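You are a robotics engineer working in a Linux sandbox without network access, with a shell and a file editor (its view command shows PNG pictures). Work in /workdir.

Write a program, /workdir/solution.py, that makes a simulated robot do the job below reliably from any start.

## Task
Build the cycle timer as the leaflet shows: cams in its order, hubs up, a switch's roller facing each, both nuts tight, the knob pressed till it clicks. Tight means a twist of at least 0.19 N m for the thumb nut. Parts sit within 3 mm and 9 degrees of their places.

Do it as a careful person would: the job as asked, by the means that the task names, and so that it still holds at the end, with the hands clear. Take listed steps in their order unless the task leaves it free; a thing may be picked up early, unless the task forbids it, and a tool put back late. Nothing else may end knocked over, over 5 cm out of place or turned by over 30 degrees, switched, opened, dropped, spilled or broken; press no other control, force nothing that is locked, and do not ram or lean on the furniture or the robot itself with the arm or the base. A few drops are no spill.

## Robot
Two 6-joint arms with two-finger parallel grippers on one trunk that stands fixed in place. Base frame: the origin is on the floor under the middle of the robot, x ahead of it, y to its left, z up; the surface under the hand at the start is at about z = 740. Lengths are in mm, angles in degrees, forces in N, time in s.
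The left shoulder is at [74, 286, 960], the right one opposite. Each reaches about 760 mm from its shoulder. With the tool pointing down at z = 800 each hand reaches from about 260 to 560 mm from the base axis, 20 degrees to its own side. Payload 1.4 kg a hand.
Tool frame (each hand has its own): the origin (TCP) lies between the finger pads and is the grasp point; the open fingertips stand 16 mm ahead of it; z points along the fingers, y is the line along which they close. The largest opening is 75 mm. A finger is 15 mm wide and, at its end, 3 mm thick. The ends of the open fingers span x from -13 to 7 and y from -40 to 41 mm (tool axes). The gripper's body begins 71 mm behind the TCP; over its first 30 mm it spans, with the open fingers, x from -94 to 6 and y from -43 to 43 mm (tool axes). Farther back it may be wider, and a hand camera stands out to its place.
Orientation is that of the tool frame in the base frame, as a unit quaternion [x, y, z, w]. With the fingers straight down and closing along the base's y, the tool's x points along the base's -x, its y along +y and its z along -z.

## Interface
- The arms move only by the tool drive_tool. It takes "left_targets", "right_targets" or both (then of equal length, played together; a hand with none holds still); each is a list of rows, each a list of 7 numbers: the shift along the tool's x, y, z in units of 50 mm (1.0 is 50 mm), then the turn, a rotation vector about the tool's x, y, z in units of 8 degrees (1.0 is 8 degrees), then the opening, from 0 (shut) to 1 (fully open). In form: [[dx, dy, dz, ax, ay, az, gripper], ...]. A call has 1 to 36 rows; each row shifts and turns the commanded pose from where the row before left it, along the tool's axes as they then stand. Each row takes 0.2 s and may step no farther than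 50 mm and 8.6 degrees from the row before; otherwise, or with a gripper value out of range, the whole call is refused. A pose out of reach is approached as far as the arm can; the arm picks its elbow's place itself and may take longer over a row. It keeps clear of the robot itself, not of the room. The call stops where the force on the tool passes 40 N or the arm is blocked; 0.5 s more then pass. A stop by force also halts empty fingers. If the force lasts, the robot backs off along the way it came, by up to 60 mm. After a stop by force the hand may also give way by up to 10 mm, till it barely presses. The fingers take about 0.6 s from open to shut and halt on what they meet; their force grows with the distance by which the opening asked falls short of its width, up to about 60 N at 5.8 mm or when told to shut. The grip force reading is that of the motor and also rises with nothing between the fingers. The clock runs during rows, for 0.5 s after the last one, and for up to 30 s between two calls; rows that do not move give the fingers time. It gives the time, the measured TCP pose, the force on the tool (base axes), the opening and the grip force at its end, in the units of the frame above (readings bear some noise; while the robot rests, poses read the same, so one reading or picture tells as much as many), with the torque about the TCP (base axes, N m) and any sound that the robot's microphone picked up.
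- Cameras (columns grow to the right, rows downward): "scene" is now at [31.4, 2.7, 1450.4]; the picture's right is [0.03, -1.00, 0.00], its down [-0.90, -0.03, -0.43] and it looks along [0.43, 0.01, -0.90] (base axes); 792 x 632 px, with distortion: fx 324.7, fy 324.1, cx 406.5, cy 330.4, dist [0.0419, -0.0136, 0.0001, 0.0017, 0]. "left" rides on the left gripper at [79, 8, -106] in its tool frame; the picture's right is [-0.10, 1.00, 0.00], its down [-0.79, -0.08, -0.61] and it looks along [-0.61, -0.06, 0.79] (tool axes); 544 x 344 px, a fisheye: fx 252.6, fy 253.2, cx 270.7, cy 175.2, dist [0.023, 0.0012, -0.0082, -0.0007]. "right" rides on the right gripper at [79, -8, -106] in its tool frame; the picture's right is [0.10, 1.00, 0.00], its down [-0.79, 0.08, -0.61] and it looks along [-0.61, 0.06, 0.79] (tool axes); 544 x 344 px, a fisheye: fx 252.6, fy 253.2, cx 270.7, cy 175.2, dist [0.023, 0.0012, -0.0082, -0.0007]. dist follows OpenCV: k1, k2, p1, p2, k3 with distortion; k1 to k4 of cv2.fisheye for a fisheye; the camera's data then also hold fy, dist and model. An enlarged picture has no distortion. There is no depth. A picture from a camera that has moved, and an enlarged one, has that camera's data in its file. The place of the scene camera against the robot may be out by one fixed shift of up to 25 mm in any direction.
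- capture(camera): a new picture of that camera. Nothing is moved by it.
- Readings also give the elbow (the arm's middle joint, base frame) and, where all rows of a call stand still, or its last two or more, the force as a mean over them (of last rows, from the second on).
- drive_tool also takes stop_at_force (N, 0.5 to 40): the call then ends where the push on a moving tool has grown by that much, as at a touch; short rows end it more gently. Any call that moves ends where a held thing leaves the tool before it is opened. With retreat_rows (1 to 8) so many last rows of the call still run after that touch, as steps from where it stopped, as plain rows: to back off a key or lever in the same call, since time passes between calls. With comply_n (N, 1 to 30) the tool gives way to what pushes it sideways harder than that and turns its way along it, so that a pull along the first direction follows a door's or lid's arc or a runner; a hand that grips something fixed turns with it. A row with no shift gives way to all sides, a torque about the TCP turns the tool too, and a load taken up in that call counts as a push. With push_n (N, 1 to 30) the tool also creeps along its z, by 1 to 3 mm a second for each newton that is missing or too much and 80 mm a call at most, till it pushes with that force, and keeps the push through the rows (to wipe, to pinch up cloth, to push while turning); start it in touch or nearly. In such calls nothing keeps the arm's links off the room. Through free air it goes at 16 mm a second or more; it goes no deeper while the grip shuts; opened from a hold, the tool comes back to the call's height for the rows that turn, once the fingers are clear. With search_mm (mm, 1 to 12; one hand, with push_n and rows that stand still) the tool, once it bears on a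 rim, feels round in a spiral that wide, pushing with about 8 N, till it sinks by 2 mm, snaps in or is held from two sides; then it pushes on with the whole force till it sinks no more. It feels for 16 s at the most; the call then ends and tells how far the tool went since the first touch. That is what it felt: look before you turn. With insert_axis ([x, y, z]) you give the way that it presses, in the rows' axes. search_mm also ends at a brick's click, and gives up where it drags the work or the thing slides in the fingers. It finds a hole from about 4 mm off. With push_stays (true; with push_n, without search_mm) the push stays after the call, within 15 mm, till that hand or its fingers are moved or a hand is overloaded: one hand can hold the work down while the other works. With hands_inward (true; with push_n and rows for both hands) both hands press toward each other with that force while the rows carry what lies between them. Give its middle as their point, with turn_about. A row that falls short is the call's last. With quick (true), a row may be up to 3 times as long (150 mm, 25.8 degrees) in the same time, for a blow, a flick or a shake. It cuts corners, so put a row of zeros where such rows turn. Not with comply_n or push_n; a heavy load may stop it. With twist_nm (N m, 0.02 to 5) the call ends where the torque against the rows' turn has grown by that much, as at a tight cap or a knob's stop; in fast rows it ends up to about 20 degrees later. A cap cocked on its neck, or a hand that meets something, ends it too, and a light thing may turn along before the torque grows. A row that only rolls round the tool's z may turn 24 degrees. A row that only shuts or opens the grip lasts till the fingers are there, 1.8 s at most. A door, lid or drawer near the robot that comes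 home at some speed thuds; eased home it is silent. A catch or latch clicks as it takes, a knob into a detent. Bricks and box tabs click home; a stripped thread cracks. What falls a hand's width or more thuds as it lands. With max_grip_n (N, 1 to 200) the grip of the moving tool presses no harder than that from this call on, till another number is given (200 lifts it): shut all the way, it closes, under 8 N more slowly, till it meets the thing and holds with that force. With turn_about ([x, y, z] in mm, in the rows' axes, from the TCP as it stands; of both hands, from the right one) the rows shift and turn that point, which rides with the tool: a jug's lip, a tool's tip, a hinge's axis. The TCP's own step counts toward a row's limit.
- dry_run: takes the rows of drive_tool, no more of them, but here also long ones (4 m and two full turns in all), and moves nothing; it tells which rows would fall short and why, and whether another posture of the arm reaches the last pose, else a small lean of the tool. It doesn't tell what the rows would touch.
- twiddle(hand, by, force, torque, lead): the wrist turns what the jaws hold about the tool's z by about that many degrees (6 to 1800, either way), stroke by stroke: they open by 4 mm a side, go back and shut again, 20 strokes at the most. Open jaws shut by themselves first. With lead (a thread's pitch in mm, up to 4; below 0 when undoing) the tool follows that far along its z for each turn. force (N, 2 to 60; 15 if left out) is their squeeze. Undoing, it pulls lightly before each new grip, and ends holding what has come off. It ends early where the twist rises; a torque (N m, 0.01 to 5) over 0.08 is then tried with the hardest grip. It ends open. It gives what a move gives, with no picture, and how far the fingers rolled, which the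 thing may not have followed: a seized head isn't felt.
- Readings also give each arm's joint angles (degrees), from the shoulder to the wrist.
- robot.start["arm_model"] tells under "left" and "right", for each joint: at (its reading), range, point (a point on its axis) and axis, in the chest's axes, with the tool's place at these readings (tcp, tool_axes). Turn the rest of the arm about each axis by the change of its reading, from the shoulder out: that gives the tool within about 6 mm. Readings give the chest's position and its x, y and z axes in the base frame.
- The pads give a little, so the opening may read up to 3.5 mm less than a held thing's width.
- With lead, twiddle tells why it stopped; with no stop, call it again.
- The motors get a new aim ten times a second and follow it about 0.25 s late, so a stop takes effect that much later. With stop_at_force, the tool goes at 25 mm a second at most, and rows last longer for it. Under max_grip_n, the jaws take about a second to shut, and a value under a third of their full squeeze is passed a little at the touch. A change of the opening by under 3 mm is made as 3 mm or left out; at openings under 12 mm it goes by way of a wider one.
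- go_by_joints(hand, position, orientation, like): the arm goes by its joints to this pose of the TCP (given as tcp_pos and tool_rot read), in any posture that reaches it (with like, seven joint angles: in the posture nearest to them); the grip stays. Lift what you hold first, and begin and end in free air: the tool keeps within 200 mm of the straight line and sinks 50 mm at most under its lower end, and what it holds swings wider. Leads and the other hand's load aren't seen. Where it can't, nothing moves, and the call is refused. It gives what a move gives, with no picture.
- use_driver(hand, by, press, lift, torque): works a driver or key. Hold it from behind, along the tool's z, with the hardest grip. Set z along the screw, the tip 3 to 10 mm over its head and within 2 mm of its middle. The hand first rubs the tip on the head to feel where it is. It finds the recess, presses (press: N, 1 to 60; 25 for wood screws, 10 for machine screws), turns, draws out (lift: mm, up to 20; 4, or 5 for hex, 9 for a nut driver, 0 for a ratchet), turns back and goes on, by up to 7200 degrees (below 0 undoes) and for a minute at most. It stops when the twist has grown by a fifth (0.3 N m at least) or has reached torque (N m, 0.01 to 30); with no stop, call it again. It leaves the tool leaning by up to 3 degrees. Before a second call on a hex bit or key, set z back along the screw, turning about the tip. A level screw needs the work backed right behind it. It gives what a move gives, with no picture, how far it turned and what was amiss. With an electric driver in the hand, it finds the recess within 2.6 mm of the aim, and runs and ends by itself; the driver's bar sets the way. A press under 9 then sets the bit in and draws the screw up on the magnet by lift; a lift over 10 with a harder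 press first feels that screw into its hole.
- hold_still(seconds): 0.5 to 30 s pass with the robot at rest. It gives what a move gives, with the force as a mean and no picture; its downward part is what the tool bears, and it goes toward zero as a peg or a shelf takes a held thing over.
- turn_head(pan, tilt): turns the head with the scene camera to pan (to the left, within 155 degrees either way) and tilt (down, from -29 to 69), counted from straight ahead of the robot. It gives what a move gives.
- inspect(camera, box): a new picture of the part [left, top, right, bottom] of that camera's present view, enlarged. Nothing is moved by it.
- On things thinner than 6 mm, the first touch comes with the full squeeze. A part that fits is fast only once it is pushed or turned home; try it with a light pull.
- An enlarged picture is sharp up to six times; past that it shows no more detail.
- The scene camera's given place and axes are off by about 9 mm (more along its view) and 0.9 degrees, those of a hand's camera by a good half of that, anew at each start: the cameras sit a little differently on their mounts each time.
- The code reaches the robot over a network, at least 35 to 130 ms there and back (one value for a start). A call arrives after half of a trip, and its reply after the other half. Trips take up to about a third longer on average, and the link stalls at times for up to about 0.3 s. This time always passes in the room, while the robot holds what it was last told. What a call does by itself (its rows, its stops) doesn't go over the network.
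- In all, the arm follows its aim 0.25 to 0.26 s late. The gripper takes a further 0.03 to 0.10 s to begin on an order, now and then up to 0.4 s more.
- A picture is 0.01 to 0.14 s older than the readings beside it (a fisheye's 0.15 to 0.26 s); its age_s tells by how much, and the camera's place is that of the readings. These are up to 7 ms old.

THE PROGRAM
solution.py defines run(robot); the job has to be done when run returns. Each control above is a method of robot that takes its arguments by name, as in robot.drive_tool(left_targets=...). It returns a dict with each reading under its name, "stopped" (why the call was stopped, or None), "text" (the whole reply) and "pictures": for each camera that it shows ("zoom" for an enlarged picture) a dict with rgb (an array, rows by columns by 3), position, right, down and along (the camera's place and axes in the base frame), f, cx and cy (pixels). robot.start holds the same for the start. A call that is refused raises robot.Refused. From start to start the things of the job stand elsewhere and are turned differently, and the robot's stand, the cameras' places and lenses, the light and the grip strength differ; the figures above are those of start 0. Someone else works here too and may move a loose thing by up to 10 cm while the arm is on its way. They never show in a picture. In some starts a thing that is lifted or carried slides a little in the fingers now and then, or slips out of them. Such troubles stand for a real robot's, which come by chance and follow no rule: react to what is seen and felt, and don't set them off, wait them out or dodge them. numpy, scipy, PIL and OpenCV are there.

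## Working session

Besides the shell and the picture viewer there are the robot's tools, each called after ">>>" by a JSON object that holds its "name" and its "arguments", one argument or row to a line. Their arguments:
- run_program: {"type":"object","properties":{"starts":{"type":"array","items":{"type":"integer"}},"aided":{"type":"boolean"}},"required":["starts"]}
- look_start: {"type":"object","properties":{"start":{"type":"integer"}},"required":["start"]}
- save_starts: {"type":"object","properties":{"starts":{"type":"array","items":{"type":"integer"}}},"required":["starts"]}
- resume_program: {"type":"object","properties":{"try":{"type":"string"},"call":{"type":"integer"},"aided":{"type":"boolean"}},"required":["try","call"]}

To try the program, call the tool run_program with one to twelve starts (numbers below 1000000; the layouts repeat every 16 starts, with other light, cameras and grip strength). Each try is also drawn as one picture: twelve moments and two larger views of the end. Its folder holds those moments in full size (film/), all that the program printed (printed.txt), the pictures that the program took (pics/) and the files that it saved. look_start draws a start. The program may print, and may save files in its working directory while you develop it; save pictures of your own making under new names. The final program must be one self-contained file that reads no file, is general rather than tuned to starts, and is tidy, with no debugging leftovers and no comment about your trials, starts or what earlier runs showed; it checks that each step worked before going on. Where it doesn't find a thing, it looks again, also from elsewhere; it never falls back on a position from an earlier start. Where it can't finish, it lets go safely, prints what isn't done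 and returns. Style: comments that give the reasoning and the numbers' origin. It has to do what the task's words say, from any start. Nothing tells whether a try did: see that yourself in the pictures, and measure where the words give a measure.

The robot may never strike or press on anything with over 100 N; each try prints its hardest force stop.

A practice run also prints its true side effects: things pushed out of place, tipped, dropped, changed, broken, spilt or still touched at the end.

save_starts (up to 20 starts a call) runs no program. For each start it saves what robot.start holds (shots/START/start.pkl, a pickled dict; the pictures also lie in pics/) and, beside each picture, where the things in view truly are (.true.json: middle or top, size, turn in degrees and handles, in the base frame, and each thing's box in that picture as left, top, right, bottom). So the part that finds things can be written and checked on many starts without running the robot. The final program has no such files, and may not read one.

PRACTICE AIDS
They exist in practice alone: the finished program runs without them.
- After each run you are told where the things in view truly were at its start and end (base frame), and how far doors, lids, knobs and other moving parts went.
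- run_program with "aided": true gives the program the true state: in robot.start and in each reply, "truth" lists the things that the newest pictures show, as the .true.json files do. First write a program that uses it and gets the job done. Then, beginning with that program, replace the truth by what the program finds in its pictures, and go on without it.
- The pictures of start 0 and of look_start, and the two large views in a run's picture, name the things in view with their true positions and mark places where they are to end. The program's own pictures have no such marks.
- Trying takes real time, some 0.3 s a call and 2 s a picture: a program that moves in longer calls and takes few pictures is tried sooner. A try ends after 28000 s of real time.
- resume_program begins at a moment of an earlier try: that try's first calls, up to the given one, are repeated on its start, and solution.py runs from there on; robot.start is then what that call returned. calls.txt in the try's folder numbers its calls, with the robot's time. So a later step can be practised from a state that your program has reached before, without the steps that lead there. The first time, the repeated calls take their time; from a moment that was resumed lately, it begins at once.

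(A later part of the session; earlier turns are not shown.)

```bash
cd /workdir; ls; wc -l src/*.py
```

```text
build.py
dev
pics
runs
shots
solution.py
src
src_024
start0
   168 src/p1_geometry.py
   333 src/p2_vision.py
   484 src/p3_parts.py
   260 src/p4_map.py
   373 src/p5_plan.py
   288 src/p6_arm.py
   334 src/p7_eyes.py
   438 src/p8_job.py
  2678 total
```

View /workdir/runs/027_start0/a.jpg

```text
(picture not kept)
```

```bash
cd /workdir; cat src/p1_geometry.py src/p5_plan.py
```

```text
"""Builds the cycle timer.

The head camera finds the parts and reads the cams' order off the leaflet. The arms'
readings are some millimetres and degrees off, so every grasp and every fit is aimed with
the hand's camera, by laying edge models of the parts over its pictures. A part that the
fitting arm cannot take the right way round is first set down where it can.

Lengths are in mm, angles in degrees, forces in N. Poses are 4 x 4 matrices.
"""
from contextlib import suppress
from copy import copy
from functools import lru_cache
from itertools import permutations, product
from types import SimpleNamespace

import cv2
import numpy as np
from scipy.spatial import ConvexHull
from scipy.spatial.transform import Rotation


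class Trouble(Exception):
    """A step did not work out; the text says which."""


class Refusal(Trouble):
    """The robot would not do it, and nothing has moved."""


# The last two come of a picture or a pose that leaves nothing to reckon with.
MISHAPS = Trouble, ValueError, cv2.error


# ---------------------------------------------------------------------------- geometry

rad, deg, norm = np.radians, np.degrees, np.linalg.norm


def rx(angle):
    c, s = np.cos(rad(angle)), np.sin(rad(angle))
    return np.array([[1, 0, 0], [0, c, -s], [0, s, c]])


def ry(angle):
    c, s = np.cos(rad(angle)), np.sin(rad(angle))
    return np.array([[c, 0, s], [0, 1, 0], [-s, 0, c]])


def rz(angle):
    c, s = np.cos(rad(angle)), np.sin(rad(angle))
    return np.array([[c, -s, 0], [s, c, 0], [0, 0, 1]])


def pose(R=None, p=(0, 0, 0)):
    T = np.eye(4)
    if R is not None:
        T[:3, :3] = R
    T[:3, 3] = p
    return T


def shift(x=0., y=0., z=0.):
    return pose(None, (x, y, z))


def inv(T):
    return pose(T[:3, :3].T, -T[:3, :3].T @ T[:3, 3])


def apply(T, points):
    return np.asarray(points) @ T[:3, :3].T + T[:3, 3]


def rotvec(R):
    return Rotation.from_matrix(R[:3, :3]).as_rotvec(degrees=True)


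def twist(d):
    """The pose of a shift d[:3] and a rotation vector d[3:]."""
    return pose(cv2.Rodrigues(rad(np.asarray(d[3:], float)))[0], d[:3])


def untwist(T):
    return np.r_[T[:3, 3], rotvec(T)]


def wrap(angle):
    return (angle + 180) % 360 - 180


def yaw_of(T):
    return deg(np.arctan2(T[1, 0], T[0, 0]))


def tilt_of(T):
    return deg(np.arccos(np.clip(T[2, 2], -1, 1)))


def nearest_rotation(M):
    U, _, V = np.linalg.svd(M)
    return U @ V


def pointing_down(yaw, pitch=0., roll=0.):
    """The tool's orientation; with yaw 0 its camera is on the robot's side, and a
    positive pitch tips the fingers away from the camera."""
    return rz(yaw) @ ry(180 - pitch) @ rx(roll)


# ---------------------------------------------------------------------------- kinematics
# The links are those of robot.start["arm_model"], written out so that the inverse is in
# closed form. q is: base, shoulder, elbow, wrist pitch, wrist swing, roll.

SIDE = {'left': 1, 'right': -1}
UPPER_ARM, FOREARM, WRIST, ELBOW_BEND = 264., 252.2, 74., 13.76
WRIST_TO_TCP = np.array([44., 0, 166.3])
Q_LOW = np.array([-148., -88, 2, -88, -88, -118])
Q_HIGH = np.array([148., 118, 162, 88, 88, 118])     # a tighter elbow meets the robot's body


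def arm_base(side):
    return np.array([60., 300 * SIDE[side], 960])


def link_angles(q):
    return rad([q[1], q[1] + q[2] - ELBOW_BEND, q[1] + q[2] + q[3]])


def forward(side, q):
    a, links, turn = link_angles(q), np.array([UPPER_ARM, FOREARM, WRIST]), rz(q[0])
    wrist = arm_base(side) + turn @ [20 + links @ np.sin(a), 0, links @ np.cos(a)]
    R = turn @ ry(q[1] + q[2] + q[3]) @ rx(-q[4]) @ rz(q[5])
    return pose(R, wrist + R @ WRIST_TO_TCP)


def forearm(side, q):
    """Points on the axis of the forearm's lower half and of the link from there to the wrist."""
    a = link_angles(q)
    links = np.array([[1, .6, 0], [1, .8, 0], [1, 1, 0], [1, 1, .5], [1, 1, 1]]) * (UPPER_ARM, FOREARM, WRIST)
    return arm_base(side) + np.c_[20 + links @ np.sin(a), np.zeros(5), links @ np.cos(a)] @ rz(q[0]).T


def inverse(side, T):
    """Joint angles for one pose or a stack of poses; NaN where out of reach."""
    R = T[..., :3, :3]
    wrist = T[..., :3, 3] - R @ WRIST_TO_TCP - arm_base(side)
    base = np.arctan2(wrist[..., 1], wrist[..., 0])
    c, s = np.cos(base)[..., None], np.sin(base)[..., None]
    ahead, across = c * R[..., 0, :] + s * R[..., 1, :], c * R[..., 1, :] - s * R[..., 0, :]
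    pitch = np.arctan2(ahead[..., 2], R[..., 2, 2]) % (2 * np.pi)
    out = np.hypot(wrist[..., 0], wrist[..., 1]) - 20 - WRIST * np.sin(pitch)
    up = wrist[..., 2] - WRIST * np.cos(pitch)
    k = (out ** 2 + up ** 2 - UPPER_ARM ** 2 - FOREARM ** 2) / (2 * UPPER_ARM * FOREARM)
    bend = np.arccos(np.where(abs(k) <= 1, k, np.nan))
    shoulder = np.arctan2(out, up) - np.arctan2(FOREARM * np.sin(bend),
                                                UPPER_ARM + FOREARM * np.cos(bend))
    elbow = bend + rad(ELBOW_BEND)
    return deg(np.stack([base, shoulder, elbow, pitch - shoulder - elbow,
                         np.arcsin(np.clip(across[..., 2], -1, 1)),
                         np.arctan2(across[..., 0], across[..., 1])], -1))


def joint_margin(q):
    """Degrees to the nearest joint limit; the stretched elbow counts as one."""
    room = np.minimum(np.minimum(q - Q_LOW, Q_HIGH - q).min(-1), (q[..., 2] - ELBOW_BEND - 8) / 3)
    return np.nan_to_num(room, nan=-90.)


# ---------------------------------------------------------------------------- planning

PAD = np.array([[-5.7, 0, 16], [7, 0, 16]])     # the ends of a fingertip, in tool axes
EYE = (79, 0, -106)                             # the camera, likewise
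PLAY_AT_PICK, PLAY_AT_SEAT, PLAY_AT_NUT = 9., 4.5, 7.   # how far each finger stands off the part
HOVER = 30.
AJAR = 45       # the opening that lets the camera see what the shut fingertips are to touch
SLACK = 2.5     # in mm or degrees: what a plan keeps in hand for the errors of its doing


def pad_middle(height):
    """The middle of the pads, that far behind the fingertips; their back edge slants."""
    return np.array([.6 - .4 * (height - 3), 0, 16 - height])


def pad_contacts(outline, yaw, aside=0.):
    """Where two pads that close across the direction yaw meet the outline."""
    dense = Shape(0., .5)
    dense.edge(level(outline, 0), True)
    points = dense.points @ rz(yaw)
    points = points[abs(points[:, 0] - aside) < 6.3]
    return [points[sign * points[:, 1] > (sign * points[:, 1]).max() - .05].mean(0)[:2] for sign in (1, -1)]


@lru_cache(maxsize=None)
def grasps_of(kind):
    """The ways to hold a kind: the tool's pose in its axes, the width held and a cost.

    Pitch (about the line along which the fingers close) leaves the pads flat on the part
    and lets the arm reach farther. Roll does that too, but lifts one pad off a thin part.
    """
    plate = kind.name == 'top plate'
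    pitches = (0, 10, -10, 20, -20, 30, 38, -28 if kind is kind.upright else 44)
    # (roll, height of the fingertips over the part's underside); on its sticks the plate
    # lets the fingers go on past it.
    stances = [(roll, 0.) for roll in (0, 5, -5, 9, -9)]
    if plate:
        stances = [(0, 0.)] + [(roll, -3.5) for roll in (0, 5, -5, 9, -9, 14, -14)]
    grasps = []
    for yaw in range(0, 360, kind.grips_every):
        one, other = pad_contacts(kind.outline, yaw)
        width, middle = one[1] - other[1], (one[1] + other[1]) / 2
        # A pad that lands on the flank of a lobe would turn the cam as the fingers shut.
        skew = max(abs(a[0] - b[0]) + 4 * abs(a[1] - b[1] - width)
                   for a, b in (pad_contacts(kind.outline, yaw, aside) for aside in (-1.5, 0, 1.5)))
        for pitch, (roll, tips), along in product(pitches, stances, (0, 55, -55) if plate else (0,)):
            R = pointing_down(yaw, pitch, roll)
            ends = np.vstack([PAD + (0, sign * width / 2, 0) for sign in (1, -1)]) @ R.T
            lowest = ends[:, 2].reshape(2, 2).min(1)
            z = tips - (lowest.max() if tips < 0 else lowest.min())
            T = pose(R, (*(rz(yaw) @ (along, middle, 0) - R @ pad_middle(kind.waist))[:2], z))
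            cost = (min(skew, 10) * .4 + .12 * abs(pitch) + .004 * pitch ** 2 + .6 * abs(roll)
                    + .08 * abs(along))
            grasps.append(SimpleNamespace(T=T, width=width, cost=cost, yaw=yaw, tilt=(pitch, roll),
                                          tips=tips, along=along))
    return grasps


def tips_of(T, width):
    """The height of the lowest corner of the fingertips."""
    return min(apply(T, PAD + (0, sign * width / 2, 0))[:, 2].min() for sign in (1, -1))


def opening_for(width, play):
    return int(min(75, round(width + 2 * play)))


def gripping_points(width, play):
    """The hand both shut on the part and opened from it."""
    return hand_points(opening_for(width, 0), opening_for(width, play))


def reach_cost(world, side, T, rise, slack=0.):
    """For tool poses that are to be reached from rise above; infinite if out of reach."""
    margin = np.minimum(joint_margin(world.joints(side, T)),
                        joint_margin(world.joints(side, shift(z=rise) @ T)) + 1)
    return np.where(margin < 3 - slack, np.inf, .08 * np.maximum(13 - margin, 0) ** 2)


def tight_cost(clearance, least, slack=0.):
    return np.inf if clearance < least - slack else .15 * max(least + 7 - clearance, 0) ** 2


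def table_cost(obstacles, T, width):
    """For a tool pose that takes a part off the table or sets it down."""
    points = gripping_points(width, PLAY_AT_PICK)
    T = shift(z=max(0, obstacles.table - tips_of(T, width))) @ T
    if apply(T, points[points[:, 2] < -20])[:, 2].min() < obstacles.table + 8:
        return np.inf
    return tight_cost(min(obstacles.clearance(T, points),
                          obstacles.clearance(shift(z=HOVER) @ T, points) - 1), 2.)


def seat_cost(obstacles, T, width, may_stop_short, slack=0.):
    """For a tool pose that fits a part, and how far above its seat the part is let go.
    The shaft or a post can be in the hand's way; the part then slides the last bit."""
    points = gripping_points(width, PLAY_AT_SEAT)
    pads = points[:, 2] > 10        # these end beside the part, just above the one below
    options = []
    for short in (1., 4., 7., 10., 13.) if may_stop_short else (1.,):
        at = shift(z=short) @ T
        clearance = min(obstacles.clearance(at, points[~pads]), obstacles.clearance(at, points[pads]) + 4)
        options.append((tight_cost(clearance, 2.5, slack) + .4 * short, short))
        if clearance > 9:
            break
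    return min(options)


def seat_turns(kind):
    """The turns of a part that all leave it as the leaflet shows."""
    return np.arange(0, 360, kind.repeats or 15)


def fitting_costs(world, side, thing, seat, obstacles):
    """For each grasp, the cost of fitting the part from it with this arm."""
    grasps = grasps_of(thing.kind)
    tools = world.place(world.frame) @ seat.pose @ np.array([g.T for g in grasps])
    costs = reach_cost(world, side, tools, seat.rise)
    for i in np.flatnonzero(np.isfinite(costs)):
        if abs(grasps[i].tilt[1]) > (9 if thing.name == 'top plate' else 5) or grasps[i].along:
            costs[i] = np.inf
        else:
            costs[i] += seat_cost(obstacles, tools[i], grasps[i].width, seat.slides)[0]
    # Grasps that differ by a turn that the part does not show are as good as their best.
    keys, best = [(g.yaw % (thing.kind.repeats or 15), g.tilt, g.tips, g.along) for g in grasps], {}
    for key, cost in zip(keys, costs):
        best[key] = min(cost, best.get(key, np.inf))
    # A tilted grasp costs again here, as the fit is harder to see and to feel.
    return np.array([best[key] + grasp.cost for key, grasp in zip(keys, grasps)])


def blind_cost(obstacles, T, target):
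    """For a tool pose from which the robot's platform or the leaflet may hide the target."""
    sight = np.linspace(apply(T, EYE), target, 12)
    return tight_cost(obstacles.distances(sight, slice(2)).min(), 4.)


def taking_costs(world, side, thing, obstacles):
    """A part that lies on something is best gripped with the fingertips past it. If they
    cannot go past, they may come down on what it lies on."""
    grasps, raised = grasps_of(thing.kind), thing.rest > 0
    tools = world.place(thing) @ np.array([shift(z=3 * (raised and g.tips == 0)) @ g.T for g in grasps])
    costs = reach_cost(world, side, tools, HOVER)
    costs += [g.cost + (30 * raised if g.tips == 0 else 0 if raised else np.inf) for g in grasps]
    for i in np.flatnonzero(np.isfinite(costs)):
        costs[i] += table_cost(obstacles, tools[i], grasps[i].width)
        costs[i] += blind_cost(obstacles, shift(z=HOVER) @ tools[i], tools[i][:3, 3])
    for failed in thing.failed_grasps:      # those within 30 mm and 30 degrees of it count as alike
        costs += 12 * ((norm((tools - failed)[:, :3, 3], axis=1) < 30)
                       & (norm((tools - failed)[:, :3, :3], axis=(1, 2)) < .73))
    return costs


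def tipping(kind, held):
    """How to let a fallen part go so that it falls on toward upright: a cost, and its pose
    over the table. The more the hand is pitched, the sooner its body meets the table, and
    the farther the part has to drop."""
    part, hand = apply(held @ kind.lie, kind.upright.shape.points), hand_points(0)
    margins = np.where(hand[:, 2] < -20, 10, .5)
    options = [(np.inf, None)]
    for pitch in range(-84, 85, 3):
        R = pointing_down(0, pitch)
        tilt, drop = tilt_of(pose(R) @ held @ kind.lie), (margins - hand @ R[2]).max() + (part @ R[2]).min()
        if tilt < kind.balance:
            height = max(drop, 0) - (part @ R[2]).min()
            options.append((2 * max(drop, 0) + .2 * tilt, pose(R, (0, 0, height)) @ held))
    return min(options, key=lambda option: option[0])


@lru_cache(maxsize=None)
def tipping_costs(kind):
    return np.array([np.inf if g.tilt[1] else tipping(kind, inv(g.T))[0] for g in grasps_of(kind)])


def free_spots(world, kind, obstacles):
    """Places to set a part down, with their cost. The table's rim is not known, but it
    lies outside the hull of the places where things were found."""
    spots = level(np.mgrid[190:700:15, -450:600:15].reshape(2, -1).T, world.table + 4)
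    spots = spots[world.beyond(spots[:, :2]) < 10]
    room = obstacles.distances(spots).min(0) - min(kind.radius, 30)
    return spots[room > 14, :2], .006 * np.maximum(55 - room[room > 14], 0) ** 2


def nearest_spot(world, arm):
    """A pose at which the arm can be rid of its load as it holds it. A fallen part is tipped
    toward upright if that can be done, and is given room to topple, well inside the table."""
    kind, obstacles = arm.load.kind, world.obstacles()
    xy, crowding = free_spots(world, kind, obstacles)
    stance = None if kind is kind.upright else tipping(kind, arm.held)[1]
    if stance is None:
        stance = pose()
    else:
        crowding = 4 * crowding + .15 * np.maximum(world.beyond(xy) + 70, 0)
    places = np.array([pose(rz(yaw), (*p, world.table)) for p in xy for yaw in range(0, 360, 20)]) @ stance
    tools = places @ inv(arm.held)
    costs = np.repeat(crowding, 18) + reach_cost(world, arm.side, tools, HOVER)
    costs += .02 * norm(places[:, :2, 3] - arm.tool[:2, 3], axis=1)
    for k in np.argsort(costs)[:np.isfinite(costs).sum()]:
        if (obstacles.arm_clearance(arm.side, world.joints(arm.side, tools[k])) > 12
                and table_cost(obstacles, tools[k], arm.read('width')) < 3
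                and obstacles.clearance(places[k], part_points(kind)) > 10):
            return places[k]
    raise Trouble(f'there is no room to set the {kind.name} down')


def plan_relay(world, thing, takes, fits, obstacles):
    """The cheapest way by a spot on the table: (cost, arm, grasp, the part's pose there)."""
    kind, grasps = thing.kind, grasps_of(thing.kind)
    tools = np.array([g.T for g in grasps])
    xy, crowding = free_spots(world, kind, obstacles)
    if not len(xy):
        return None
    places = np.array([pose(rz(yaw), (*p, world.table)) for p in xy for yaw in range(0, 360, 20)])
    legs = []
    for costs in (takes, {side: fits[side] + [g.cost for g in grasps] for side in fits}):
        ranked = sorted((cost, side, i) for side in costs for i, cost in enumerate(costs[side])
                        if np.isfinite(cost) and (costs is takes or grasps[i].tips >= 0))
        # The best of each tilt come first, so that a far spot is not ruled out for want of pitch.
        firsts = list({(side, grasps[i].tilt): (cost, side, i) for cost, side, i in ranked[::-1]}.values())
        chosen = list(dict.fromkeys(ranked[:6] + sorted(firsts)[:10]))
        if not chosen:
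            return None
        table = np.array([cost + reach_cost(world, side, places @ tools[i], HOVER) for cost, side, i in chosen])
        legs.append((chosen, table))
    totals = legs[0][1].min(0) + legs[1][1].min(0) + np.repeat(crowding, 18)
    totals += .004 * norm(places[:, :2, 3] - world.place(world.frame)[:2, 3], axis=1)
    points, best = part_points(kind), None
    for tried, k in enumerate(np.argsort(totals)):
        if not np.isfinite(totals[k]) or (best and (totals[k] > best[0] or tried > 150)):
            break
        total = totals[k] + tight_cost(obstacles.clearance(places[k], points), 8.)
        picks = []
        for chosen, table in legs:
            extra = [(table[j, k] - table[:, k].min()
                      + table_cost(obstacles, places[k] @ tools[chosen[j][2]], grasps[chosen[j][2]].width), j)
                     for j in np.argsort(table[:, k])[:3] if np.isfinite(total + table[j, k])]
            cost, j = min(extra, default=(np.inf, 0))
            total += cost
            picks.append(chosen[j])
        if np.isfinite(total) and (not best or total < best[0]):
            best = total, picks[0][1], grasps[picks[0][2]], places[k]
    return best


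def plan(world, thing, seat):
    """The next leg of a part's way to its seat: (cost, arm, grasp, spot). The spot is None
    where the part goes straight to its seat or, if it has fallen over, is tipped back at once.
    Gives None if no arm can take it."""
    obstacles, kind, grasps = world.obstacles(without=thing), thing.kind, grasps_of(thing.kind)
    fits = {side: fitting_costs(world, side, thing, seat, obstacles) if kind is kind.upright else tipping_costs(kind)
            for side in SIDE}
    takes = {side: taking_costs(world, side, thing, obstacles) for side in SIDE}
    options = []
    for side in SIDE:
        costs = takes[side] + fits[side]
        options.append((costs.min(), side, grasps[np.argmin(costs)], None))
    # What a second grasp is worth against a cramped or tilted one; a third is worth less.
    relay_cost = 9. * (1 + thing.relays)
    floor = min(c.min() for c in takes.values()) + min(c.min() for c in fits.values())
    if min(option[0] for option in options) > floor + relay_cost:
        relay = plan_relay(world, thing, takes, fits, obstacles)
        if relay:
            options.append((relay[0] + relay_cost, *relay[1:]))
    best = min(options, key=lambda option: option[0])
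    return best if np.isfinite(best[0]) else None


def plan_dragging(world, thing, inward=0.):
    """For a part that no hand can take where it lies. A hand that only has to touch it can
    lean much farther. Gives (arm, the tool's pose in the part's axes with the lowest corner
    of the shut fingertips on its middle, the way to a better place). There the corner hooks
    into a disc's hole; only if that is too far is the disc touched by so much farther inward."""
    kind, obstacles, here = thing.kind, world.obstacles(without=thing), world.place(thing)
    corners = np.vstack([PAD + (0, y, 0) for y in (-2, 2)])
    leans = list(product((10, -10, 20, -20, 30, -28, 36, 41), (0, 15, -15, 30, -30, 42, -42, 50, -50)))
    homeward = min((apply(inv(here), arm_base(side))[:2] for side in SIDE), key=norm)
    top = np.r_[inward * homeward / norm(homeward), kind.height]
    touches, leaning = [], []
    for yaw, lean in product(range(0, 360, 15), leans):
        R = pointing_down(yaw, *lean)
        tips = corners @ R.T
        touches.append(pose(R, top - tips[tips[:, 2] < tips[:, 2].min() + .1].mean(0)))
        leaning.append(.002 * (lean[0] ** 2 + 2 * lean[1] ** 2))
    tools = here @ np.array(touches)
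    xy, crowding = free_spots(world, kind, obstacles)
    lengths = norm(xy - here[:2, 3], axis=1)
    stretch = np.min([norm(xy - arm_base(side)[:2], axis=1) for side in SIDE], axis=0)
    costs = crowding + .03 * lengths + .1 * (np.maximum(stretch - 470, 0) + np.maximum(280 - xy[:, 0], 0))
    room = min(6., obstacles.clearance(here, part_points(kind)) - 1)
    for k in (k for k in np.argsort(costs) if 25 < lengths[k] < 220):
        way = xy[k] - here[:2, 3]
        steps = [shift(*share * way) for share in np.linspace(0, 1, int(lengths[k] / 12) + 2)]
        if any(obstacles.clearance(step @ here, part_points(kind)) < room for step in steps):
            continue
        options = []
        for side in SIDE:
            reaches = np.max([reach_cost(world, side, step @ tools, HOVER, 1.) for step in steps], axis=0)
            options += [(cost, side, i) for i, cost in enumerate(reaches + leaning) if np.isfinite(cost)]
        for _, side, i in sorted(options):
            above, shut = shift(z=HOVER) @ tools[i], hand_points(0)
            if (apply(tools[i], shut[shut[:, 2] < -20])[:, 2].min() > world.table + 12
                    and np.isfinite(blind_cost(obstacles, above, tools[i][:3, 3]))
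                    and obstacles.clearance(above, hand_points(0, AJAR)) > 3
                    and all(min(obstacles.arm_clearance(side, world.joints(side, step @ tools[i])),
                                obstacles.clearance(step @ tools[i], shut)) > 3 for step in steps)):
                return side, touches[i], way
    return plan_dragging(world, thing, .6 * kind.radius) if kind.disc and not inward else None


def plan_turning(world, nut):
    """How to turn a nut that sits on its stud: (arm, the tool's pose in the nut's axes at
    yaw 0, the yaws at which a stroke begins and ends). Clockwise from above tightens.

    Pitched by some 12 degrees, the wrist stands right over the nut, so that a stroke is the
    wrist's work alone; more pitch reaches farther.
    """
    obstacles, axis, options = world.obstacles(without=nut), world.place(nut), []
    points, yaws = gripping_points(2 * nut.kind.radius, PLAY_AT_NUT), np.arange(0, 720, 5.)
    for side, pitch in product(SIDE, (12, 20, 28, 4)):
        R = pointing_down(0, pitch)
        grip = pose(R, (0, 0, nut.kind.waist) - R @ pad_middle(8.))
        tools = np.array([axis @ pose(rz(yaw)) @ grip for yaw in yaws[:72]])
        free = np.isfinite(reach_cost(world, side, tools, 15.))
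        for i in np.flatnonzero(free):
            free[i] = obstacles.clearance(tools[i], points[points[:, 2] < 5]) > 4
        ends = np.flatnonzero(~np.tile(free, 2))        # twice round, for runs that pass yaw 0
        k = np.argmax(np.diff(ends))
        first, last = yaws[ends[k + 1] - 1], yaws[ends[k] + 1]
        options.append((first - last - 2 * abs(pitch - 12), side, grip, first, last))
    _, side, grip, first, last = max(options, key=lambda option: option[0])
    if first - last < 30:
        raise Trouble('a thumb nut is out of reach for turning')
    return side, grip, first, last


def plan_pressing(world, knob):
    """The arm and the tool's pose for pressing the knob with the shut fingertips. Pitched
    by 10 degrees, the wrist stands over the fingertips and has nothing to bear."""
    obstacles, options = world.obstacles(without=knob), []
    top = world.place(knob) @ shift(z=knob.kind.height)
    for side, pitch in product(SIDE, (10, 18, 26, 2)):
        turns = [pointing_down(yaw, pitch) for yaw in range(0, 360, 10)]
        tools = np.array([top @ pose(R, -R @ PAD[1]) for R in turns])     # the tips' lower edge
        costs = reach_cost(world, side, tools, 20.) + .4 * abs(pitch - 10)
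        costs += .05 * np.nan_to_num(abs(world.joints(side, tools)[:, 5]))
        options += [(cost, side, T) for cost, T in zip(costs, tools) if np.isfinite(cost)]
    for _, side, T in sorted(options, key=lambda option: option[0]):
        if obstacles.clearance(T, hand_points(0)) > 5:
            return side, T
    raise Trouble('the knob is out of reach for pressing')


def seats_in_order(cams):
    """The leaflet's steps as (kind's name, seat). A seat has the part's pose in the frame's
    axes, the height at which it meets the tips that it goes over, where those are, and the
    depth past which it is surely on them."""
    def seat(x, z, entry, holes, slides=True, sure=3.5):
        return SimpleNamespace(pose=shift(x, 0, z), entry=entry, rise=entry - z + 18, sure=sure,
                               holes=np.array(holes, float), slides=slides, thing=None)

    def on_shaft(z, slides=True):
        return seat(SHAFT_X, z, SHAFT_TOP, [[0, 0, 0]], slides)

    def on_pins(z):
        return seat(PINS_X, z, PINS_TOP, [[0, -PINS_Y, 0], [0, PINS_Y, 0]], sure=5.5)
    steps = [('spacer', on_pins(0)), ('ratchet wheel', on_shaft(0))]
    for layer, cam in enumerate(cams):
        steps += [('switch', on_pins(8 + layer * LAYER)), (cam, on_shaft(8 + layer * LAYER))]
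    steps.append(('top plate', seat(0, POSTS_TOP, SHAFT_TOP, [[x, 0, 0] for x in (-POSTS_X, SHAFT_X, POSTS_X)])))
    steps += [('thumb nut', seat(x, POSTS_TOP + 3, STUDS_TOP, [[0, 0, 0]], False)) for x in (POSTS_X, -POSTS_X)]
    return steps + [('dial', on_shaft(POSTS_TOP + 3)), ('knob', on_shaft(POSTS_TOP + 11, False))]
```

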